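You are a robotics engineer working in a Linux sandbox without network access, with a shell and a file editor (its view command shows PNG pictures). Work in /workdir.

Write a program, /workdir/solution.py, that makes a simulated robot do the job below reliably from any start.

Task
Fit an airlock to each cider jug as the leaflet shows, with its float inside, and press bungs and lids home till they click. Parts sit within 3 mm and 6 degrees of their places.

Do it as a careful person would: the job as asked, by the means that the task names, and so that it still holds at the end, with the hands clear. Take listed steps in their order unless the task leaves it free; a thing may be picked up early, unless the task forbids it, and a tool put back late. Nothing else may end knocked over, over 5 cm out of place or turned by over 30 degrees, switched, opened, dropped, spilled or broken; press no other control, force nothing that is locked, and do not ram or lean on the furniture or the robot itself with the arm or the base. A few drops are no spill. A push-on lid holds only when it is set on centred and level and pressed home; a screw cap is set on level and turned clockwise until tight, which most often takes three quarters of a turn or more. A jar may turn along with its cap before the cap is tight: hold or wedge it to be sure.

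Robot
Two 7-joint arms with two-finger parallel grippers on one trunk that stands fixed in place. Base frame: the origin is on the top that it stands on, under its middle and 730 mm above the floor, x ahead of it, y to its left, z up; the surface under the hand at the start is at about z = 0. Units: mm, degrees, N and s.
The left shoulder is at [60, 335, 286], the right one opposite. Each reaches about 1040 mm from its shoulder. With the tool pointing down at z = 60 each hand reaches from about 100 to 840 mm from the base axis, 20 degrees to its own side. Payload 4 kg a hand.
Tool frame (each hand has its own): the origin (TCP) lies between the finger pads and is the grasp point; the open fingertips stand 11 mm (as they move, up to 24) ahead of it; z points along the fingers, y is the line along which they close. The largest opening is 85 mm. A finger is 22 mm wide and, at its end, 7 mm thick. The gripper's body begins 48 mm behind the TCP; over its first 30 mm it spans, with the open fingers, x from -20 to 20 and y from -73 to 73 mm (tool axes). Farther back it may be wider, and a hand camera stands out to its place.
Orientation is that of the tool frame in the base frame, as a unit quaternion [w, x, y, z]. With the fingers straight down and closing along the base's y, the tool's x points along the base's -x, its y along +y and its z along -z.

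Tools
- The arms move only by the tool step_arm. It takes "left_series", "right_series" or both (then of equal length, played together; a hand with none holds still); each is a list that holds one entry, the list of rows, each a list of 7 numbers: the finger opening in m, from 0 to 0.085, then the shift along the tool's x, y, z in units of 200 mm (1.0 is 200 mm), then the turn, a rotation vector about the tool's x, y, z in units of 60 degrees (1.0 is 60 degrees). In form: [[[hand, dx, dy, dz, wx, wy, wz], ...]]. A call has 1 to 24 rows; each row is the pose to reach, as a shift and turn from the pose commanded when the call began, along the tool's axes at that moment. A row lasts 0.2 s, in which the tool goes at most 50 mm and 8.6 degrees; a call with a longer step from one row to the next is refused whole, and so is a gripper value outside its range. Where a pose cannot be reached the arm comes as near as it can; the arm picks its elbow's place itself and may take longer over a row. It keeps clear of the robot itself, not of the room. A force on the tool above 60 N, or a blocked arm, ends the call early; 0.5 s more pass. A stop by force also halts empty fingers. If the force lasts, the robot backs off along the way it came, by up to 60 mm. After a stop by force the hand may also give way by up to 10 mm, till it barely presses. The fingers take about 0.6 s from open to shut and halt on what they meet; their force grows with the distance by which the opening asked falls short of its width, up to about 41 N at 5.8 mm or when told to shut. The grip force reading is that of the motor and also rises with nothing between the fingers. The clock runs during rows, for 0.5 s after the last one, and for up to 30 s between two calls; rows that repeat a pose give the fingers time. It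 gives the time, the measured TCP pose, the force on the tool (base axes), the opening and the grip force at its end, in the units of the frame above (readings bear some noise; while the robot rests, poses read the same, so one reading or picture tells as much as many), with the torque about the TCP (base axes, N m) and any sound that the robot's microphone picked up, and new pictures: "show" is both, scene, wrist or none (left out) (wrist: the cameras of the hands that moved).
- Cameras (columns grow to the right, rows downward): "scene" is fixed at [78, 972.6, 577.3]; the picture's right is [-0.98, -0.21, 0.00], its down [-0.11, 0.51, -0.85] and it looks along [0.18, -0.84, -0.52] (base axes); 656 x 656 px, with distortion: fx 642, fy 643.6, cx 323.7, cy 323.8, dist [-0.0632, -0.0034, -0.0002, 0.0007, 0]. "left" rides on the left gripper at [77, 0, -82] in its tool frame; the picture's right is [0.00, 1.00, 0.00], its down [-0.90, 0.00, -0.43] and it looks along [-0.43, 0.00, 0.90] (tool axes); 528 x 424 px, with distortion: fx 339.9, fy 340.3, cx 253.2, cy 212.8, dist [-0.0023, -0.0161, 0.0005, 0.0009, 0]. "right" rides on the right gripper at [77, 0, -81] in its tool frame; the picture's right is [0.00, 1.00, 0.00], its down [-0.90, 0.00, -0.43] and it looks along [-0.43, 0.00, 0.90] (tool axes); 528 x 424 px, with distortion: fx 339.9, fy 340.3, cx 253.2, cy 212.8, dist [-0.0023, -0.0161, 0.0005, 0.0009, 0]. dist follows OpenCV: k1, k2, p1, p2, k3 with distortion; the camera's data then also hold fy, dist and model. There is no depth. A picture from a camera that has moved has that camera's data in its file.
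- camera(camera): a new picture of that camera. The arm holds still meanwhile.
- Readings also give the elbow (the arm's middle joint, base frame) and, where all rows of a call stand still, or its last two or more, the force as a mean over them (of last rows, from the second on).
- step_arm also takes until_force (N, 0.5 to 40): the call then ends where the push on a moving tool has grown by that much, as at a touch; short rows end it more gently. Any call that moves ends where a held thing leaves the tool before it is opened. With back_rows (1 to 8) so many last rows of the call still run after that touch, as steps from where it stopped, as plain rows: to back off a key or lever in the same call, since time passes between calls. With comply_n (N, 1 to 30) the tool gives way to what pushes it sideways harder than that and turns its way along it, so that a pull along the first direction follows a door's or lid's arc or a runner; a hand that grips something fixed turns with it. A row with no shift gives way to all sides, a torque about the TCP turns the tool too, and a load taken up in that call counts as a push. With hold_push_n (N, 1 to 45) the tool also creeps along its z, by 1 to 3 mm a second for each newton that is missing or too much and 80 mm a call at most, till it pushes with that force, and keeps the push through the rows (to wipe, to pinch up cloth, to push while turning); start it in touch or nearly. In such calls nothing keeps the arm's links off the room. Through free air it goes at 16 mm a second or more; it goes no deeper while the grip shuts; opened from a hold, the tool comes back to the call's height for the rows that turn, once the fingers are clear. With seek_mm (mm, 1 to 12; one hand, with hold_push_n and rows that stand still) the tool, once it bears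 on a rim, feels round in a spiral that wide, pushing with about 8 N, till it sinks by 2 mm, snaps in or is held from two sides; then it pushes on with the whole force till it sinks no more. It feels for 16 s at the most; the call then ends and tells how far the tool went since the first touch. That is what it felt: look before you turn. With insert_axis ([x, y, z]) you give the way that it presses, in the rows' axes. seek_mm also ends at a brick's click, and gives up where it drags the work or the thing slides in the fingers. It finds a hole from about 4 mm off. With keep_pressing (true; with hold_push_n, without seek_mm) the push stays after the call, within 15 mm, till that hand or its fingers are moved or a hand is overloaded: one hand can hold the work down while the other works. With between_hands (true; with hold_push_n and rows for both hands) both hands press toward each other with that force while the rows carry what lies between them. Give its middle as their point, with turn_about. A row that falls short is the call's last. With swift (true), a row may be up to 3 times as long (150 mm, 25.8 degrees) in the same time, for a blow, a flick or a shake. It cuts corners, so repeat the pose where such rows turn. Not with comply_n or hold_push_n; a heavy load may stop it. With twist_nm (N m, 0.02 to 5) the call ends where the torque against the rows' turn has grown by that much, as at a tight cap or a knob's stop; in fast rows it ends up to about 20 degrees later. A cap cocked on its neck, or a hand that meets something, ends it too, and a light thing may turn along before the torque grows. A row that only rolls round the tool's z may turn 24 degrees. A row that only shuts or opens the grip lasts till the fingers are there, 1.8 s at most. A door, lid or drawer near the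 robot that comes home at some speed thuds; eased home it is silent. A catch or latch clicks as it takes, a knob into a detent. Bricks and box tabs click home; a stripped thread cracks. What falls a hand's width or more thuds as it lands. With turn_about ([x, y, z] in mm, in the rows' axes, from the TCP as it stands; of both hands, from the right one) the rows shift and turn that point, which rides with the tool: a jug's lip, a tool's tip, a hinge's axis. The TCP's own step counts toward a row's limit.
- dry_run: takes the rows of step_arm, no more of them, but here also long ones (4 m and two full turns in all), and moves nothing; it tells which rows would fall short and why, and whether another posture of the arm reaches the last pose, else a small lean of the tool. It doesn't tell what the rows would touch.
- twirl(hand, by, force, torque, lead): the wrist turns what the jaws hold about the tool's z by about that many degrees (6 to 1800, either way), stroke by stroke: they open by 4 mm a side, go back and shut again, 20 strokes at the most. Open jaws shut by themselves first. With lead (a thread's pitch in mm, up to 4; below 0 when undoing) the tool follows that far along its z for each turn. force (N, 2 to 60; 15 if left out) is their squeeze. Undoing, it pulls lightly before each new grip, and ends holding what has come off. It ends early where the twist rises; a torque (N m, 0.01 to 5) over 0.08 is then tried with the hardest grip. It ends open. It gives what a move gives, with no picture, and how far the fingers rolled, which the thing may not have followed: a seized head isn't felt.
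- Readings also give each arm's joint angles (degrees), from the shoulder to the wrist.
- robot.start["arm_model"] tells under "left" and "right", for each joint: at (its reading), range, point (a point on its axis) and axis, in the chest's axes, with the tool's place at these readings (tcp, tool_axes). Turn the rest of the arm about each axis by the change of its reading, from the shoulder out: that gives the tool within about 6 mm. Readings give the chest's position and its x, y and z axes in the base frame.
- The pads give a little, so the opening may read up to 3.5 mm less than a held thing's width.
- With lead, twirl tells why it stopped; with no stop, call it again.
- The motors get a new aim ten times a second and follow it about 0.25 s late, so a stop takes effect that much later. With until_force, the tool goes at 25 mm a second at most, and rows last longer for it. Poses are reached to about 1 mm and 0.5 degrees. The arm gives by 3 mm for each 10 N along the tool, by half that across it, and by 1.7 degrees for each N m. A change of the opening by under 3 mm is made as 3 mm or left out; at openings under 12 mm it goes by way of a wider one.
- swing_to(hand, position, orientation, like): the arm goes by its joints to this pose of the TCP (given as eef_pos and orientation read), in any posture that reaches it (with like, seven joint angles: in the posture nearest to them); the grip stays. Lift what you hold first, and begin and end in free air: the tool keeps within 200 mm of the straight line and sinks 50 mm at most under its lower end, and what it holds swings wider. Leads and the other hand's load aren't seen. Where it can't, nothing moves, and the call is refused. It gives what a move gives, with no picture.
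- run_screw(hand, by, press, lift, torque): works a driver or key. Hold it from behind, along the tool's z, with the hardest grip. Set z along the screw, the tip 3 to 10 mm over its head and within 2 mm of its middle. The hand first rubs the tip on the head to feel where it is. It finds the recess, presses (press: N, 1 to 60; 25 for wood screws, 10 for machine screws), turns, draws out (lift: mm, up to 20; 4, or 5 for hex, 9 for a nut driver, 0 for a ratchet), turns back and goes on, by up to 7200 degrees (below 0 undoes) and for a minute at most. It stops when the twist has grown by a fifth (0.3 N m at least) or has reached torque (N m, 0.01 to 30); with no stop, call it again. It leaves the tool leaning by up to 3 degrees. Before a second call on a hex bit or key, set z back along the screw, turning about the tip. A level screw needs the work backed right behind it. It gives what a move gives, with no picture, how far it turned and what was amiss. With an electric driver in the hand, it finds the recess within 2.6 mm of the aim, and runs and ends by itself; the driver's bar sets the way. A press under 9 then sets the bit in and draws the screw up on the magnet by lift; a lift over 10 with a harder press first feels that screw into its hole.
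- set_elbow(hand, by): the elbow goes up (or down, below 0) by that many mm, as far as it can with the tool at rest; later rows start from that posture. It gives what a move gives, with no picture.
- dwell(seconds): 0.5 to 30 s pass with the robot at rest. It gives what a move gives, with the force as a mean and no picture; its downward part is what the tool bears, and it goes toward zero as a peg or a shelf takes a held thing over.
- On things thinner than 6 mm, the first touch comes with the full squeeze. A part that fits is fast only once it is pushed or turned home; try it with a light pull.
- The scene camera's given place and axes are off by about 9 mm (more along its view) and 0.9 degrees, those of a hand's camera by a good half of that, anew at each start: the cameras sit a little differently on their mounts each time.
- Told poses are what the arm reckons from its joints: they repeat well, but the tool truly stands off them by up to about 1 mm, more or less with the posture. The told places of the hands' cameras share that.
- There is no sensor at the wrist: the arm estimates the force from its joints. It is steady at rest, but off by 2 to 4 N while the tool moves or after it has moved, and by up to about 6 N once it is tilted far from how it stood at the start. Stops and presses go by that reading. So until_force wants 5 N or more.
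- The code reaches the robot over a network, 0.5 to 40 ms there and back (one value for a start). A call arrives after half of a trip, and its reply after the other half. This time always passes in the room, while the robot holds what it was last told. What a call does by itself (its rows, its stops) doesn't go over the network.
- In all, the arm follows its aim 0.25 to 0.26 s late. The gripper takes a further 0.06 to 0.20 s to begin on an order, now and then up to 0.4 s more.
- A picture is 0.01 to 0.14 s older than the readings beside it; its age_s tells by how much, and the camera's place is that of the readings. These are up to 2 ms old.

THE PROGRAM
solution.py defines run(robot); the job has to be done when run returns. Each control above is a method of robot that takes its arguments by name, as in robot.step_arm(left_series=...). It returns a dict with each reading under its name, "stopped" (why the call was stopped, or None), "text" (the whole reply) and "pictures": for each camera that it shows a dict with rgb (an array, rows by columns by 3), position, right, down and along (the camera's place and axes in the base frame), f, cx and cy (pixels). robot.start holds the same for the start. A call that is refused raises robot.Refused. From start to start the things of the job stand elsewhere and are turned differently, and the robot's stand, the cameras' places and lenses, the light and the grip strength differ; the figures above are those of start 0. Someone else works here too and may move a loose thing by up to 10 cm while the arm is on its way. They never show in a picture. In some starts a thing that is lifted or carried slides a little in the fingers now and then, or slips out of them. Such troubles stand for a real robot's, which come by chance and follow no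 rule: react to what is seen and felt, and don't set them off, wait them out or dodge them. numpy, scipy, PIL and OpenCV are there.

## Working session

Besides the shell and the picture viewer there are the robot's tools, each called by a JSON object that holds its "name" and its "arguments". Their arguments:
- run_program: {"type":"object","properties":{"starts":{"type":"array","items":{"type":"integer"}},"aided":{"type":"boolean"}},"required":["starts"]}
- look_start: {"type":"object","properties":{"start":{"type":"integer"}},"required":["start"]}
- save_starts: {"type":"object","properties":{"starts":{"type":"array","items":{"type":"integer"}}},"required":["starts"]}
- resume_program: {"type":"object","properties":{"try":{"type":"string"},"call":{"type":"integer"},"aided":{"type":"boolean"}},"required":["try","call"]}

Start 0 reads:
time: 0.0
left_eef_pos: [429.0, 480.6, 300.5]
left_orientation: [0.0, 0.001, 1.0, 0.0]
left_ft_force: [0.0, 0.0, 0.0]
left_torque: [-0.01, 0.0, -0.02]
left_gripper_width: 85.2
left_finger_force: 0.0
left_joint angles: [4.2, 14.1, 34.2, 93.5, -8.2, 74.9, -148.6]
left_elbow: [167.1, 329.0, 693.2]
right_eef_pos: [372.9, 51.6, 292.5]
right_orientation: [0.0, 0.0, 1.0, 0.0]
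right_ft_force: [0.1, 0.0, 0.0]
right_torque: [0.01, 0.01, -0.03]
right_gripper_width: 85.2
right_finger_force: 0.0
right_joint angles: [51.6, 26.0, 1.7, 75.3, -0.7, 78.6, 130.1]
right_elbow: [178.9, -189.0, 664.3]
chest position: [-0.1, 0.1, 285.8]
chest axes: [[1.0, -0.0004, 0.0], [0.0004, 1.0, 0.0], [0.0, 0.0, 1.0]]
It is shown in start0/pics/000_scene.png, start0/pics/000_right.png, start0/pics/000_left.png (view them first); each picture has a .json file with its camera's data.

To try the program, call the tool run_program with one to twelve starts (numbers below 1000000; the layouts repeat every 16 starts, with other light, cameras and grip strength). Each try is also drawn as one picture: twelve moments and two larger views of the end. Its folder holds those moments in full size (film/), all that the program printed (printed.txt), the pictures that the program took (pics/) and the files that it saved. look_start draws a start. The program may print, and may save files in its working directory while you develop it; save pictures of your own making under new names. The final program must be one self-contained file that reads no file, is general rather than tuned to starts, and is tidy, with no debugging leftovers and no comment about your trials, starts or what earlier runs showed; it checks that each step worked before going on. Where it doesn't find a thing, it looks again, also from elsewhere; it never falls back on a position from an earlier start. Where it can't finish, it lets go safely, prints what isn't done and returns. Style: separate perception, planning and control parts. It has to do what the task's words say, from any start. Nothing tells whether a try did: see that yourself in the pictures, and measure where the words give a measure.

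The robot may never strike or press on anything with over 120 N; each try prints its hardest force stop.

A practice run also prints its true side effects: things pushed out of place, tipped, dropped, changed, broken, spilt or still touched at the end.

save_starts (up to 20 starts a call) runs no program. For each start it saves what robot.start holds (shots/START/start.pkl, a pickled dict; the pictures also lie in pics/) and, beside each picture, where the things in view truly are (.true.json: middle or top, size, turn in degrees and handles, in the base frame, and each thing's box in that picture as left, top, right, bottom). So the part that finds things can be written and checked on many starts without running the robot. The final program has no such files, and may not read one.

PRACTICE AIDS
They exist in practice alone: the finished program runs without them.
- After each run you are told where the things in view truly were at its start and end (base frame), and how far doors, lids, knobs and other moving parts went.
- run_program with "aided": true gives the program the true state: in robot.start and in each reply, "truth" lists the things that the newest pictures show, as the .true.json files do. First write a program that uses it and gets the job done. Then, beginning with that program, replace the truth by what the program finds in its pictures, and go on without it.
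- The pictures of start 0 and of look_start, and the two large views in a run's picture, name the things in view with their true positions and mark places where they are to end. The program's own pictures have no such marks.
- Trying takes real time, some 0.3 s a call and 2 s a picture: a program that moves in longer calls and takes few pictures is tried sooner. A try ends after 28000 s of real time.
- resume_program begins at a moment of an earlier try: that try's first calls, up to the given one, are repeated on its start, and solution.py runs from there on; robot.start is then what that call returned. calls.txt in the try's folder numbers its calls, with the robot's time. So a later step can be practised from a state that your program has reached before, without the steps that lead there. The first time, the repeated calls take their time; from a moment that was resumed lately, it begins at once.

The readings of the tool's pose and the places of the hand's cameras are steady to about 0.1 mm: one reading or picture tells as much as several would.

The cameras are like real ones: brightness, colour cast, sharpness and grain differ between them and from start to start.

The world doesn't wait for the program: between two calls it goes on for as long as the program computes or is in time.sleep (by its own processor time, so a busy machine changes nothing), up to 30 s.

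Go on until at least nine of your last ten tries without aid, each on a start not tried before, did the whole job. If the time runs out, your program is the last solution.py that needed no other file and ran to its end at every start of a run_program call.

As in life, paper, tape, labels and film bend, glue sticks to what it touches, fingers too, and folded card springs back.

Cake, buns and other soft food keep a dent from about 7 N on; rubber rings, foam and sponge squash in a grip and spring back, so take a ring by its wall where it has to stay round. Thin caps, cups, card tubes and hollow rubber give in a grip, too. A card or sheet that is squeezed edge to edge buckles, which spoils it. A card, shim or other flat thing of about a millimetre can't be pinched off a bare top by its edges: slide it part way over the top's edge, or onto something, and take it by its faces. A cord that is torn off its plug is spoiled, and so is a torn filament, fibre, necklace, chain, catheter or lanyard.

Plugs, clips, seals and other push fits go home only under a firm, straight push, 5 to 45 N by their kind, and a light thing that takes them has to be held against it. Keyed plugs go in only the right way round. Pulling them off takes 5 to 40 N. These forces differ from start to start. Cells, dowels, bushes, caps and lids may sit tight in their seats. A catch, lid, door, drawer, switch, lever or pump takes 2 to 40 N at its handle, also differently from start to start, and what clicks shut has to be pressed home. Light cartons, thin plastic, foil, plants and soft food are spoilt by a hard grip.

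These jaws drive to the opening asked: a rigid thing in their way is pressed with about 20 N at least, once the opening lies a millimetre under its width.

```bash
cd /workdir; ls -laR . | head -50; for f in start0/pics/*.json; do echo $f; cat $f; echo; done; nproc; free -g; python3 -c "import cv2, numpy, scipy; print(cv2.__version__, numpy.__version__, scipy.__version__)"
```

```text
.:
total 16
drwxr-xr-x  4 agent agent 4096 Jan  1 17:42 .
drwxr-xr-x 22 root  root  4096 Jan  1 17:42 ..
drwxr-xr-x  2 agent agent 4096 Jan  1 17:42 pics
drwxr-xr-x  3 agent agent 4096 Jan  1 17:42 start0

./pics:
total 8
drwxr-xr-x 2 agent agent 4096 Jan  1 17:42 .
drwxr-xr-x 4 agent agent 4096 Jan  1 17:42 ..

./start0:
total 12
drwxr-xr-x 3 agent agent 4096 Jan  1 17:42 .
drwxr-xr-x 4 agent agent 4096 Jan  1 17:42 ..
drwxr-xr-x 2 agent agent 4096 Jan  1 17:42 pics

./start0/pics:
total 1248
drwxr-xr-x 2 agent agent   4096 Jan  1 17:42 .
drwxr-xr-x 3 agent agent   4096 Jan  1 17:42 ..
-rw-r--r-- 1 agent agent    264 Jan  1  1970 000_left.json
-rw-r--r-- 1 agent agent 265802 Jan  1  1970 000_left.png
-rw-r--r-- 1 agent agent    270 Jan  1  1970 000_right.json
-rw-r--r-- 1 agent agent 296856 Jan  1  1970 000_right.png
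-rw-r--r-- 1 agent agent    274 Jan  1  1970 000_scene.json
-rw-r--r-- 1 agent agent 690627 Jan  1  1970 000_scene.png
start0/pics/000_left.json
{"position": [352.2, 480.9, 382.5], "right": [0.0011, 1.0, 0.0], "down": [0.9028, -0.001, 0.43], "along": [0.43, -0.0005, -0.9028], "f": 339.9, "cx": 253.2, "cy": 212.8, "fy": 340.3, "dist": [-0.0023, -0.0161, 0.0005, 0.0009, 0], "model": "radial", "age_s": 0.041}
start0/pics/000_right.json
{"position": [295.1, 52.1, 373.9], "right": [0.0007, 1.0, 0.0005], "down": [0.9022, -0.0009, 0.4314], "along": [0.4314, 0.0001, -0.9022], "f": 339.9, "cx": 253.2, "cy": 212.8, "fy": 340.3, "dist": [-0.0023, -0.0161, 0.0005, 0.0009, 0], "model": "radial", "age_s": 0.046}
start0/pics/000_scene.json
{"position": [78.0, 972.6, 577.3], "right": [-0.9779, -0.209, 0.0], "down": [-0.1085, 0.5077, -0.8546], "along": [0.1786, -0.8358, -0.5192], "f": 642.0, "cx": 323.7, "cy": 323.8, "fy": 643.6, "dist": [-0.0632, -0.0034, -0.0002, 0.0007, 0], "model": "radial", "age_s": 0.034}
2
               total        used        free      shared  buff/cache   available
Mem:               3           0           3           0           0           3
Swap:              0           0           0
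4.12.0 2.3.5 1.16.1
```

View /workdir/start0/pics/000_scene.png

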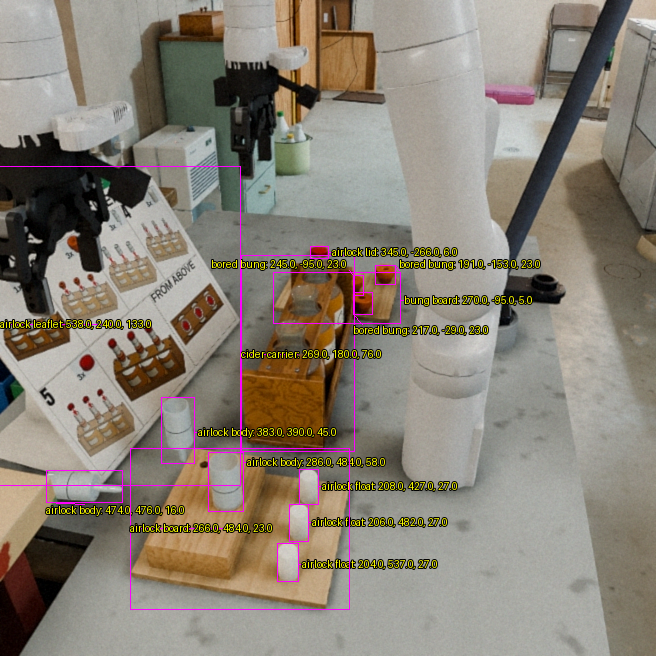

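View /workdir/start0/pics/000_right.png

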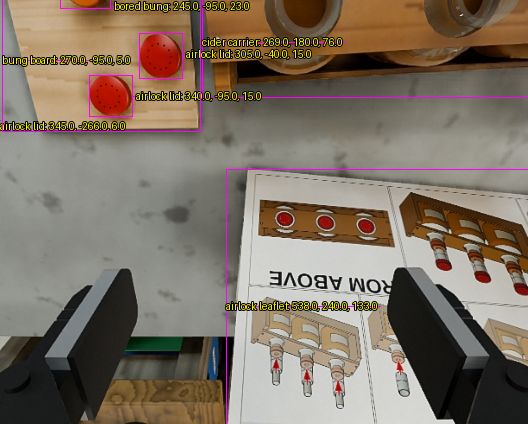

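View /workdir/start0/pics/000_left.png

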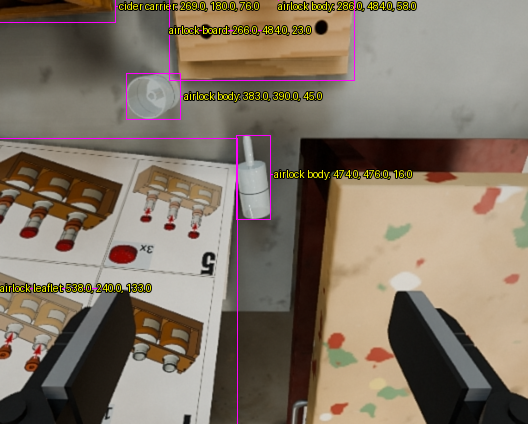

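{"name": "save_starts", "arguments": {"starts": [0,1,2,3,4,5,6,7,8,9,10,11,12,13,14,15]}}

```text
shots/0: start.pkl, pics/000_scene.true.json, pics/000_right.true.json, pics/000_left.true.json
shots/1: start.pkl, pics/000_scene.true.json, pics/000_right.true.json, pics/000_left.true.json
shots/2: start.pkl, pics/000_scene.true.json, pics/000_right.true.json, pics/000_left.true.json
shots/3: start.pkl, pics/000_scene.true.json, pics/000_right.true.json, pics/000_left.true.json
shots/4: start.pkl, pics/000_scene.true.json, pics/000_right.true.json, pics/000_left.true.json
shots/5: start.pkl, pics/000_scene.true.json, pics/000_right.true.json, pics/000_left.true.json
shots/6: start.pkl, pics/000_scene.true.json, pics/000_right.true.json, pics/000_left.true.json
shots/7: start.pkl, pics/000_scene.true.json, pics/000_right.true.json, pics/000_left.true.json
shots/8: start.pkl, pics/000_scene.true.json, pics/000_right.true.json, pics/000_left.true.json
shots/9: start.pkl, pics/000_scene.true.json, pics/000_right.true.json, pics/000_left.true.json
shots/10: start.pkl, pics/000_scene.true.json, pics/000_right.true.json, pics/000_left.true.json
shots/11: start.pkl, pics/000_scene.true.json, pics/000_right.true.json, pics/000_left.true.json
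shots/12: start.pkl, pics/000_scene.true.json, pics/000_right.true.json, pics/000_left.true.json
shots/13: start.pkl, pics/000_scene.true.json, pics/000_right.true.json, pics/000_left.true.json
shots/14: start.pkl, pics/000_scene.true.json, pics/000_right.true.json, pics/000_left.true.json
shots/15: start.pkl, pics/000_scene.true.json, pics/000_right.true.json, pics/000_left.true.json
```

```bash
cd /workdir; ls -R shots/0; cat shots/0/pics/000_scene.true.json; echo; cat shots/0/pics/000_right.true.json; python3 -c "
import pickle
s=pickle.load(open('shots/0/start.pkl','rb'))
for k,v in s.items():
    if k=='pictures':
        for c,p in v.items(): print(c,{a:(b if a!='rgb' else b.shape) for a,b in p.items()})
    else: print(k,repr(v))
"
```

```text
shots/0:
pics
start.pkl

shots/0/pics:
000_left.json
000_left.png
000_left.true.json
000_right.json
000_right.png
000_right.true.json
000_scene.json
000_scene.png
000_scene.true.json
{"time_s": 0.0, "things": [{"name": "cider carrier", "centre": [269.0, 180.0, 76.0], "size": [324.0, 104.0, 152.0], "yaw": -87.0, "tilt": 0, "foot_top_z": [0.0, 152.0], "box": [241, 255, 354, 451]}, {"name": "airlock body", "centre": [474.0, 476.0, 16.0], "size": [33.0, 33.0, 90.0], "yaw": -82.0, "tilt": 90, "foot_top_z": [-7.0, 39.0], "box": [46, 470, 122, 502]}, {"name": "airlock float", "centre": [204.0, 537.0, 27.0], "size": [21.0, 21.0, 36.0], "yaw": -88.0, "tilt": 0, "foot_top_z": [9.0, 45.0], "box": [277, 543, 298, 581]}, {"name": "airlock body", "centre": [286.0, 484.0, 58.0], "size": [33.0, 33.0, 90.0], "yaw": -88.0, "tilt": 0, "foot_top_z": [13.0, 103.0], "box": [208, 452, 243, 511]}, {"name": "airlock float", "centre": [206.0, 482.0, 27.0], "size": [21.0, 21.0, 36.0], "yaw": -88.0, "tilt": 0, "foot_top_z": [9.0, 45.0], "box": [289,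 504, 308, 541]}, {"name": "airlock body", "centre": [383.0, 390.0, 45.0], "size": [33.0, 33.0, 90.0], "yaw": -94.0, "tilt": 0, "foot_top_z": [0.0, 90.0], "box": [161, 397, 194, 463]}, {"name": "airlock float", "centre": [208.0, 427.0, 27.0], "size": [21.0, 21.0, 36.0], "yaw": -88.0, "tilt": 0, "foot_top_z": [9.0, 45.0], "box": [299, 469, 318, 504]}, {"name": "bored bung", "centre": [217.0, -29.0, 23.0], "size": [39.0, 39.0, 27.0], "yaw": 148.0, "tilt": 0, "foot_top_z": [9.0, 36.0], "box": [353, 292, 372, 314]}, {"name": "airlock lid", "centre": [305.0, -40.0, 15.0], "size": [38.0, 38.0, 12.0], "yaw": -90.0, "tilt": 0, "foot_top_z": [9.0, 21.0]}, {"name": "bored bung", "centre": [245.0, -95.0, 23.0], "size": [39.0, 39.0, 27.0], "yaw": -90.0, "tilt": 0, "foot_top_z": [9.0, 36.0], "box": [353, 275, 363, 295]}, {"name": "airlock lid", "centre": [340.0, -95.0, 15.0], "size": [38.0, 38.0, 12.0], "yaw": -90.0, "tilt": 0, "foot_top_z": [9.0, 21.0]}, {"name": "bored bung", "centre": [191.0, -153.0, 23.0], "size": [39.0, 39.0, 27.0], "yaw": 83.0, "tilt": 0, "foot_top_z": [9.0, 36.0], "box": [375, 265, 395, 284]}, {"name": "airlock lid", "centre": [345.0, -266.0, 6.0], "size": [38.0, 38.0, 12.0], "yaw": -63.0, "tilt": 0, "foot_top_z": [0.0, 12.0], "box": [310, 246, 328, 258]}, {"name": "airlock board", "centre": [266.0, 484.0, 23.0], "size": [170.0, 210.0, 45.0], "yaw": -88.0, "tilt": 0, "foot_top_z": [0.0, 45.0], "box": [130, 448, 349, 609]}, {"name": "airlock leaflet", "centre": [538.0, 240.0, 133.0], "size": [420.0, 193.0, 265.0], "yaw": -96.0, "tilt": 0, "foot_top_z": [0.0, 265.0], "box": [-17, 166, 240, 485]}, {"name": "bung board", "centre": [270.0, -95.0, 5.0], "size": [170.0, 210.0, 9.0], "yaw": -90.0, "tilt": 0, "foot_top_z": [0.0, 9.0], "box": [273, 272, 400, 323]}]}
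{"time_s": 0.0, "things": [{"name": "cider carrier", "centre": [269.0, 180.0, 76.0], "size": [324.0, 104.0, 152.0], "yaw": -87.0, "tilt": 0, "foot_top_z": [0.0, 152.0], "box": [202, -14, 534, 97]}, {"name": "airlock body", "centre": [474.0, 476.0, 16.0], "size": [33.0, 33.0, 90.0], "yaw": -82.0, "tilt": 90, "foot_top_z": [-7.0, 39.0]}, {"name": "airlock float", "centre": [204.0, 537.0, 27.0], "size": [21.0, 21.0, 36.0], "yaw": -88.0, "tilt": 0, "foot_top_z": [9.0, 45.0]}, {"name": "airlock body", "centre": [286.0, 484.0, 58.0], "size": [33.0, 33.0, 90.0], "yaw": -88.0, "tilt": 0, "foot_top_z": [13.0, 103.0]}, {"name": "airlock float", "centre": [206.0, 482.0, 27.0], "size": [21.0, 21.0, 36.0], "yaw": -88.0, "tilt": 0, "foot_top_z": [9.0, 45.0]}, {"name": "airlock body", "centre": [383.0, 390.0, 45.0], "size": [33.0, 33.0, 90.0], "yaw": -94.0, "tilt": 0, "foot_top_z": [0.0, 90.0]}, {"name": "airlock float", "centre": [208.0, 427.0, 27.0], "size": [21.0, 21.0, 36.0], "yaw": -88.0, "tilt": 0, "foot_top_z": [9.0, 45.0]}, {"name": "bored bung", "centre": [217.0, -29.0, 23.0], "size": [39.0, 39.0, 27.0], "yaw": 148.0, "tilt": 0, "foot_top_z": [9.0, 36.0]}, {"name": "airlock lid", "centre": [305.0, -40.0, 15.0], "size": [38.0, 38.0, 12.0], "yaw": -90.0, "tilt": 0, "foot_top_z": [9.0, 21.0], "box": [139, 33, 182, 78]}, {"name": "bored bung", "centre": [245.0, -95.0, 23.0], "size": [39.0, 39.0, 27.0], "yaw": -90.0, "tilt": 0, "foot_top_z": [9.0, 36.0], "box": [60, -13, 110, 8]}, {"name": "airlock lid", "centre": [340.0, -95.0, 15.0], "size": [38.0, 38.0, 12.0], "yaw": -90.0, "tilt": 0, "foot_top_z": [9.0, 21.0], "box": [89, 75, 132, 116]}, {"name": "bored bung", "centre": [191.0, -153.0, 23.0], "size": [39.0, 39.0, 27.0], "yaw": 83.0, "tilt": 0, "foot_top_z": [9.0, 36.0]}, {"name":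 "airlock lid", "centre": [345.0, -266.0, 6.0], "size": [38.0, 38.0, 12.0], "yaw": -63.0, "tilt": 0, "foot_top_z": [0.0, 12.0], "box": [-26, 98, -23, 116]}, {"name": "airlock board", "centre": [266.0, 484.0, 23.0], "size": [170.0, 210.0, 45.0], "yaw": -88.0, "tilt": 0, "foot_top_z": [0.0, 45.0]}, {"name": "airlock leaflet", "centre": [538.0, 240.0, 133.0], "size": [420.0, 193.0, 265.0], "yaw": -96.0, "tilt": 0, "foot_top_z": [0.0, 265.0], "box": [226, 169, 534, 440]}, {"name": "bung board", "centre": [270.0, -95.0, 5.0], "size": [170.0, 210.0, 9.0], "yaw": -90.0, "tilt": 0, "foot_top_z": [0.0, 9.0], "box": [2, -14, 200, 131]}]}stopped None
text 'time: 0.0\nleft_eef_pos: [429.0, 480.6, 300.5]\nleft_orientation: [0.0, 0.001, 1.0, 0.0]\nleft_ft_force: [0.0, 0.0, 0.0]\nleft_torque: [-0.01, 0.0, -0.02]\nleft_gripper_width: 85.2\nleft_finger_force: 0.0\nleft_joint angles: [4.2, 14.1, 34.2, 93.5, -8.2, 74.9, -148.6]\nleft_elbow: [167.1, 329.0, 693.2]\nright_eef_pos: [372.9, 51.6, 292.5]\nright_orientation: [0.0, 0.0, 1.0, 0.0]\nright_ft_force: [0.1, 0.0, 0.0]\nright_torque: [0.01, 0.01, -0.03]\nright_gripper_width: 85.2\nright_finger_force: 0.0\nright_joint angles: [51.6, 26.0, 1.7, 75.3, -0.7, 78.6, 130.1]\nright_elbow: [178.9, -189.0, 664.3]\nchest position: [-0.1, 0.1, 285.8]\nchest axes: [[1.0, -0.0004, 0.0], [0.0004, 1.0, 0.0], [0.0, 0.0, 1.0]]'
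time 0.0
left_eef_pos [429.0, 480.6, 300.5]
left_orientation [0.0, 0.001, 1.0, 0.0]
left_ft_force [0.0, 0.0, 0.0]
left_torque [-0.01, 0.0, -0.02]
left_gripper_width 85.2
left_finger_force 0.0
left_joint angles [4.2, 14.1, 34.2, 93.5, -8.2, 74.9, -148.6]
left_elbow [167.1, 329.0, 693.2]
right_eef_pos [372.9, 51.6, 292.5]
right_orientation [0.0, 0.0, 1.0, 0.0]
right_ft_force [0.1, 0.0, 0.0]
right_torque [0.01, 0.01, -0.03]
right_gripper_width 85.2
right_finger_force 0.0
right_joint angles [51.6, 26.0, 1.7, 75.3, -0.7, 78.6, 130.1]
right_elbow [178.9, -189.0, 664.3]
chest position [-0.1, 0.1, 285.8]
chest axes [[1.0, -0.0004, 0.0], [0.0004, 1.0, 0.0], [0.0, 0.0, 1.0]]
scene {'position': array([ 78. , 972.6, 577.3]), 'right': array([-0.9779, -0.209 ,  0.    ]), 'down': array([-0.1085,  0.5077, -0.8546]), 'along': array([ 0.1786, -0.8358, -0.5192]), 'f': 642.0, 'cx': 323.7, 'cy': 323.8, 'fy': 643.6, 'dist': array([-0.0632, -0.0034, -0.0002,  0.0007,  0.    ]), 'model': 'radial', 'age_s': 0.034, 'rgb': (656, 656, 3)}
right {'position': array([295.1,  52.1, 373.9]), 'right': array([7.e-04, 1.e+00, 5.e-04]), 'down': array([ 9.022e-01, -9.000e-04,  4.314e-01]), 'along': array([ 4.314e-01,  1.000e-04, -9.022e-01]), 'f': 339.9, 'cx': 253.2, 'cy': 212.8, 'fy': 340.3, 'dist': array([-0.0023, -0.0161,  0.0005,  0.0009,  0.    ]), 'model': 'radial', 'age_s': 0.046, 'rgb': (424, 528, 3)}
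left {'position': array([352.2, 480.9, 382.5]), 'right': array([0.0011, 1.    , 0.    ]), 'down': array([ 0.9028, -0.001 ,  0.43  ]), 'along': array([ 4.300e-01, -5.000e-04, -9.028e-01]), 'f': 339.9, 'cx': 253.2, 'cy': 212.8, 'fy': 340.3, 'dist': array([-0.0023, -0.0161,  0.0005,  0.0009,  0.    ]), 'model': 'radial', 'age_s': 0.041, 'rgb': (424, 528, 3)}
arm_model {'left': {'at': [4.21, 14.15, 34.24, 93.54, -8.15, 74.85, -148.59], 'range': [[-175.0, 175.0], [-126.0, 126.0], [-175.0, 175.0], [2.0, 145.0], [-175.0, 175.0], [-117.0, 117.0], [-175.0, 175.0]], 'point': [[60.0, 330.0, -128.3], [60.4, 335.4, 0.0], [112.1, 337.9, 204.0], [166.5, 328.7, 407.2], [341.4, 427.9, 351.8], [428.7, 481.0, 324.1], [428.8, 480.9, 156.6]], 'axis': [[0.0, 0.0, -1.0], [0.0734, 0.9973, 0.0], [0.2438, -0.0179, 0.9697], [-0.4835, 0.8645, 0.1375], [0.8241, 0.5025, -0.2615], [-0.5204, 0.8539, 0.0007], [-0.0005, 0.0005, -1.0]], 'slides': [False, False, False, False, False, False, False], 'tcp': [428.7, 481.0, 14.6], 'tool_axes': [[-1.0, 0.0008, 0.0005], [0.0008, 1.0, 0.0005], [-0.0005, 0.0005, -1.0]]}, 'right': {'at': [51.56, 26.03, 1.68, 75.32, -0.74, 78.59, 130.08], 'range': [[-175.0, 175.0], [-126.0, 126.0], [-175.0, 175.0], [2.0, 145.0], [-175.0, 175.0], [-117.0, 117.0], [-175.0, 175.0]], 'point': [[60.0, -330.0, -128.3], [64.2, -333.3, 0.0], [126.6, -265.0, 189.1], [179.1, -188.6, 378.0], [305.9, -28.1, 336.9], [372.6, 51.4, 316.1], [372.6, 51.6, 148.6]], 'axis': [[0.0, 0.0, 1.0], [-0.7833, 0.6217, 0.0], [-0.2729, -0.3438, -0.8985], [-0.7666, 0.642, -0.0129], [-0.6315, -0.75, 0.1967], [-0.765, 0.644, -0.0002], [-0.0009, -0.0007, 1.0]], 'slides': [False, False, False, False, False, False, False], 'tcp': [372.8, 51.7, 6.6], 'tool_axes': [[-1.0, 0.0003, -0.0008], [0.0003, 1.0, 0.0007], [0.0009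, 0.0007, -1.0]]}}
```

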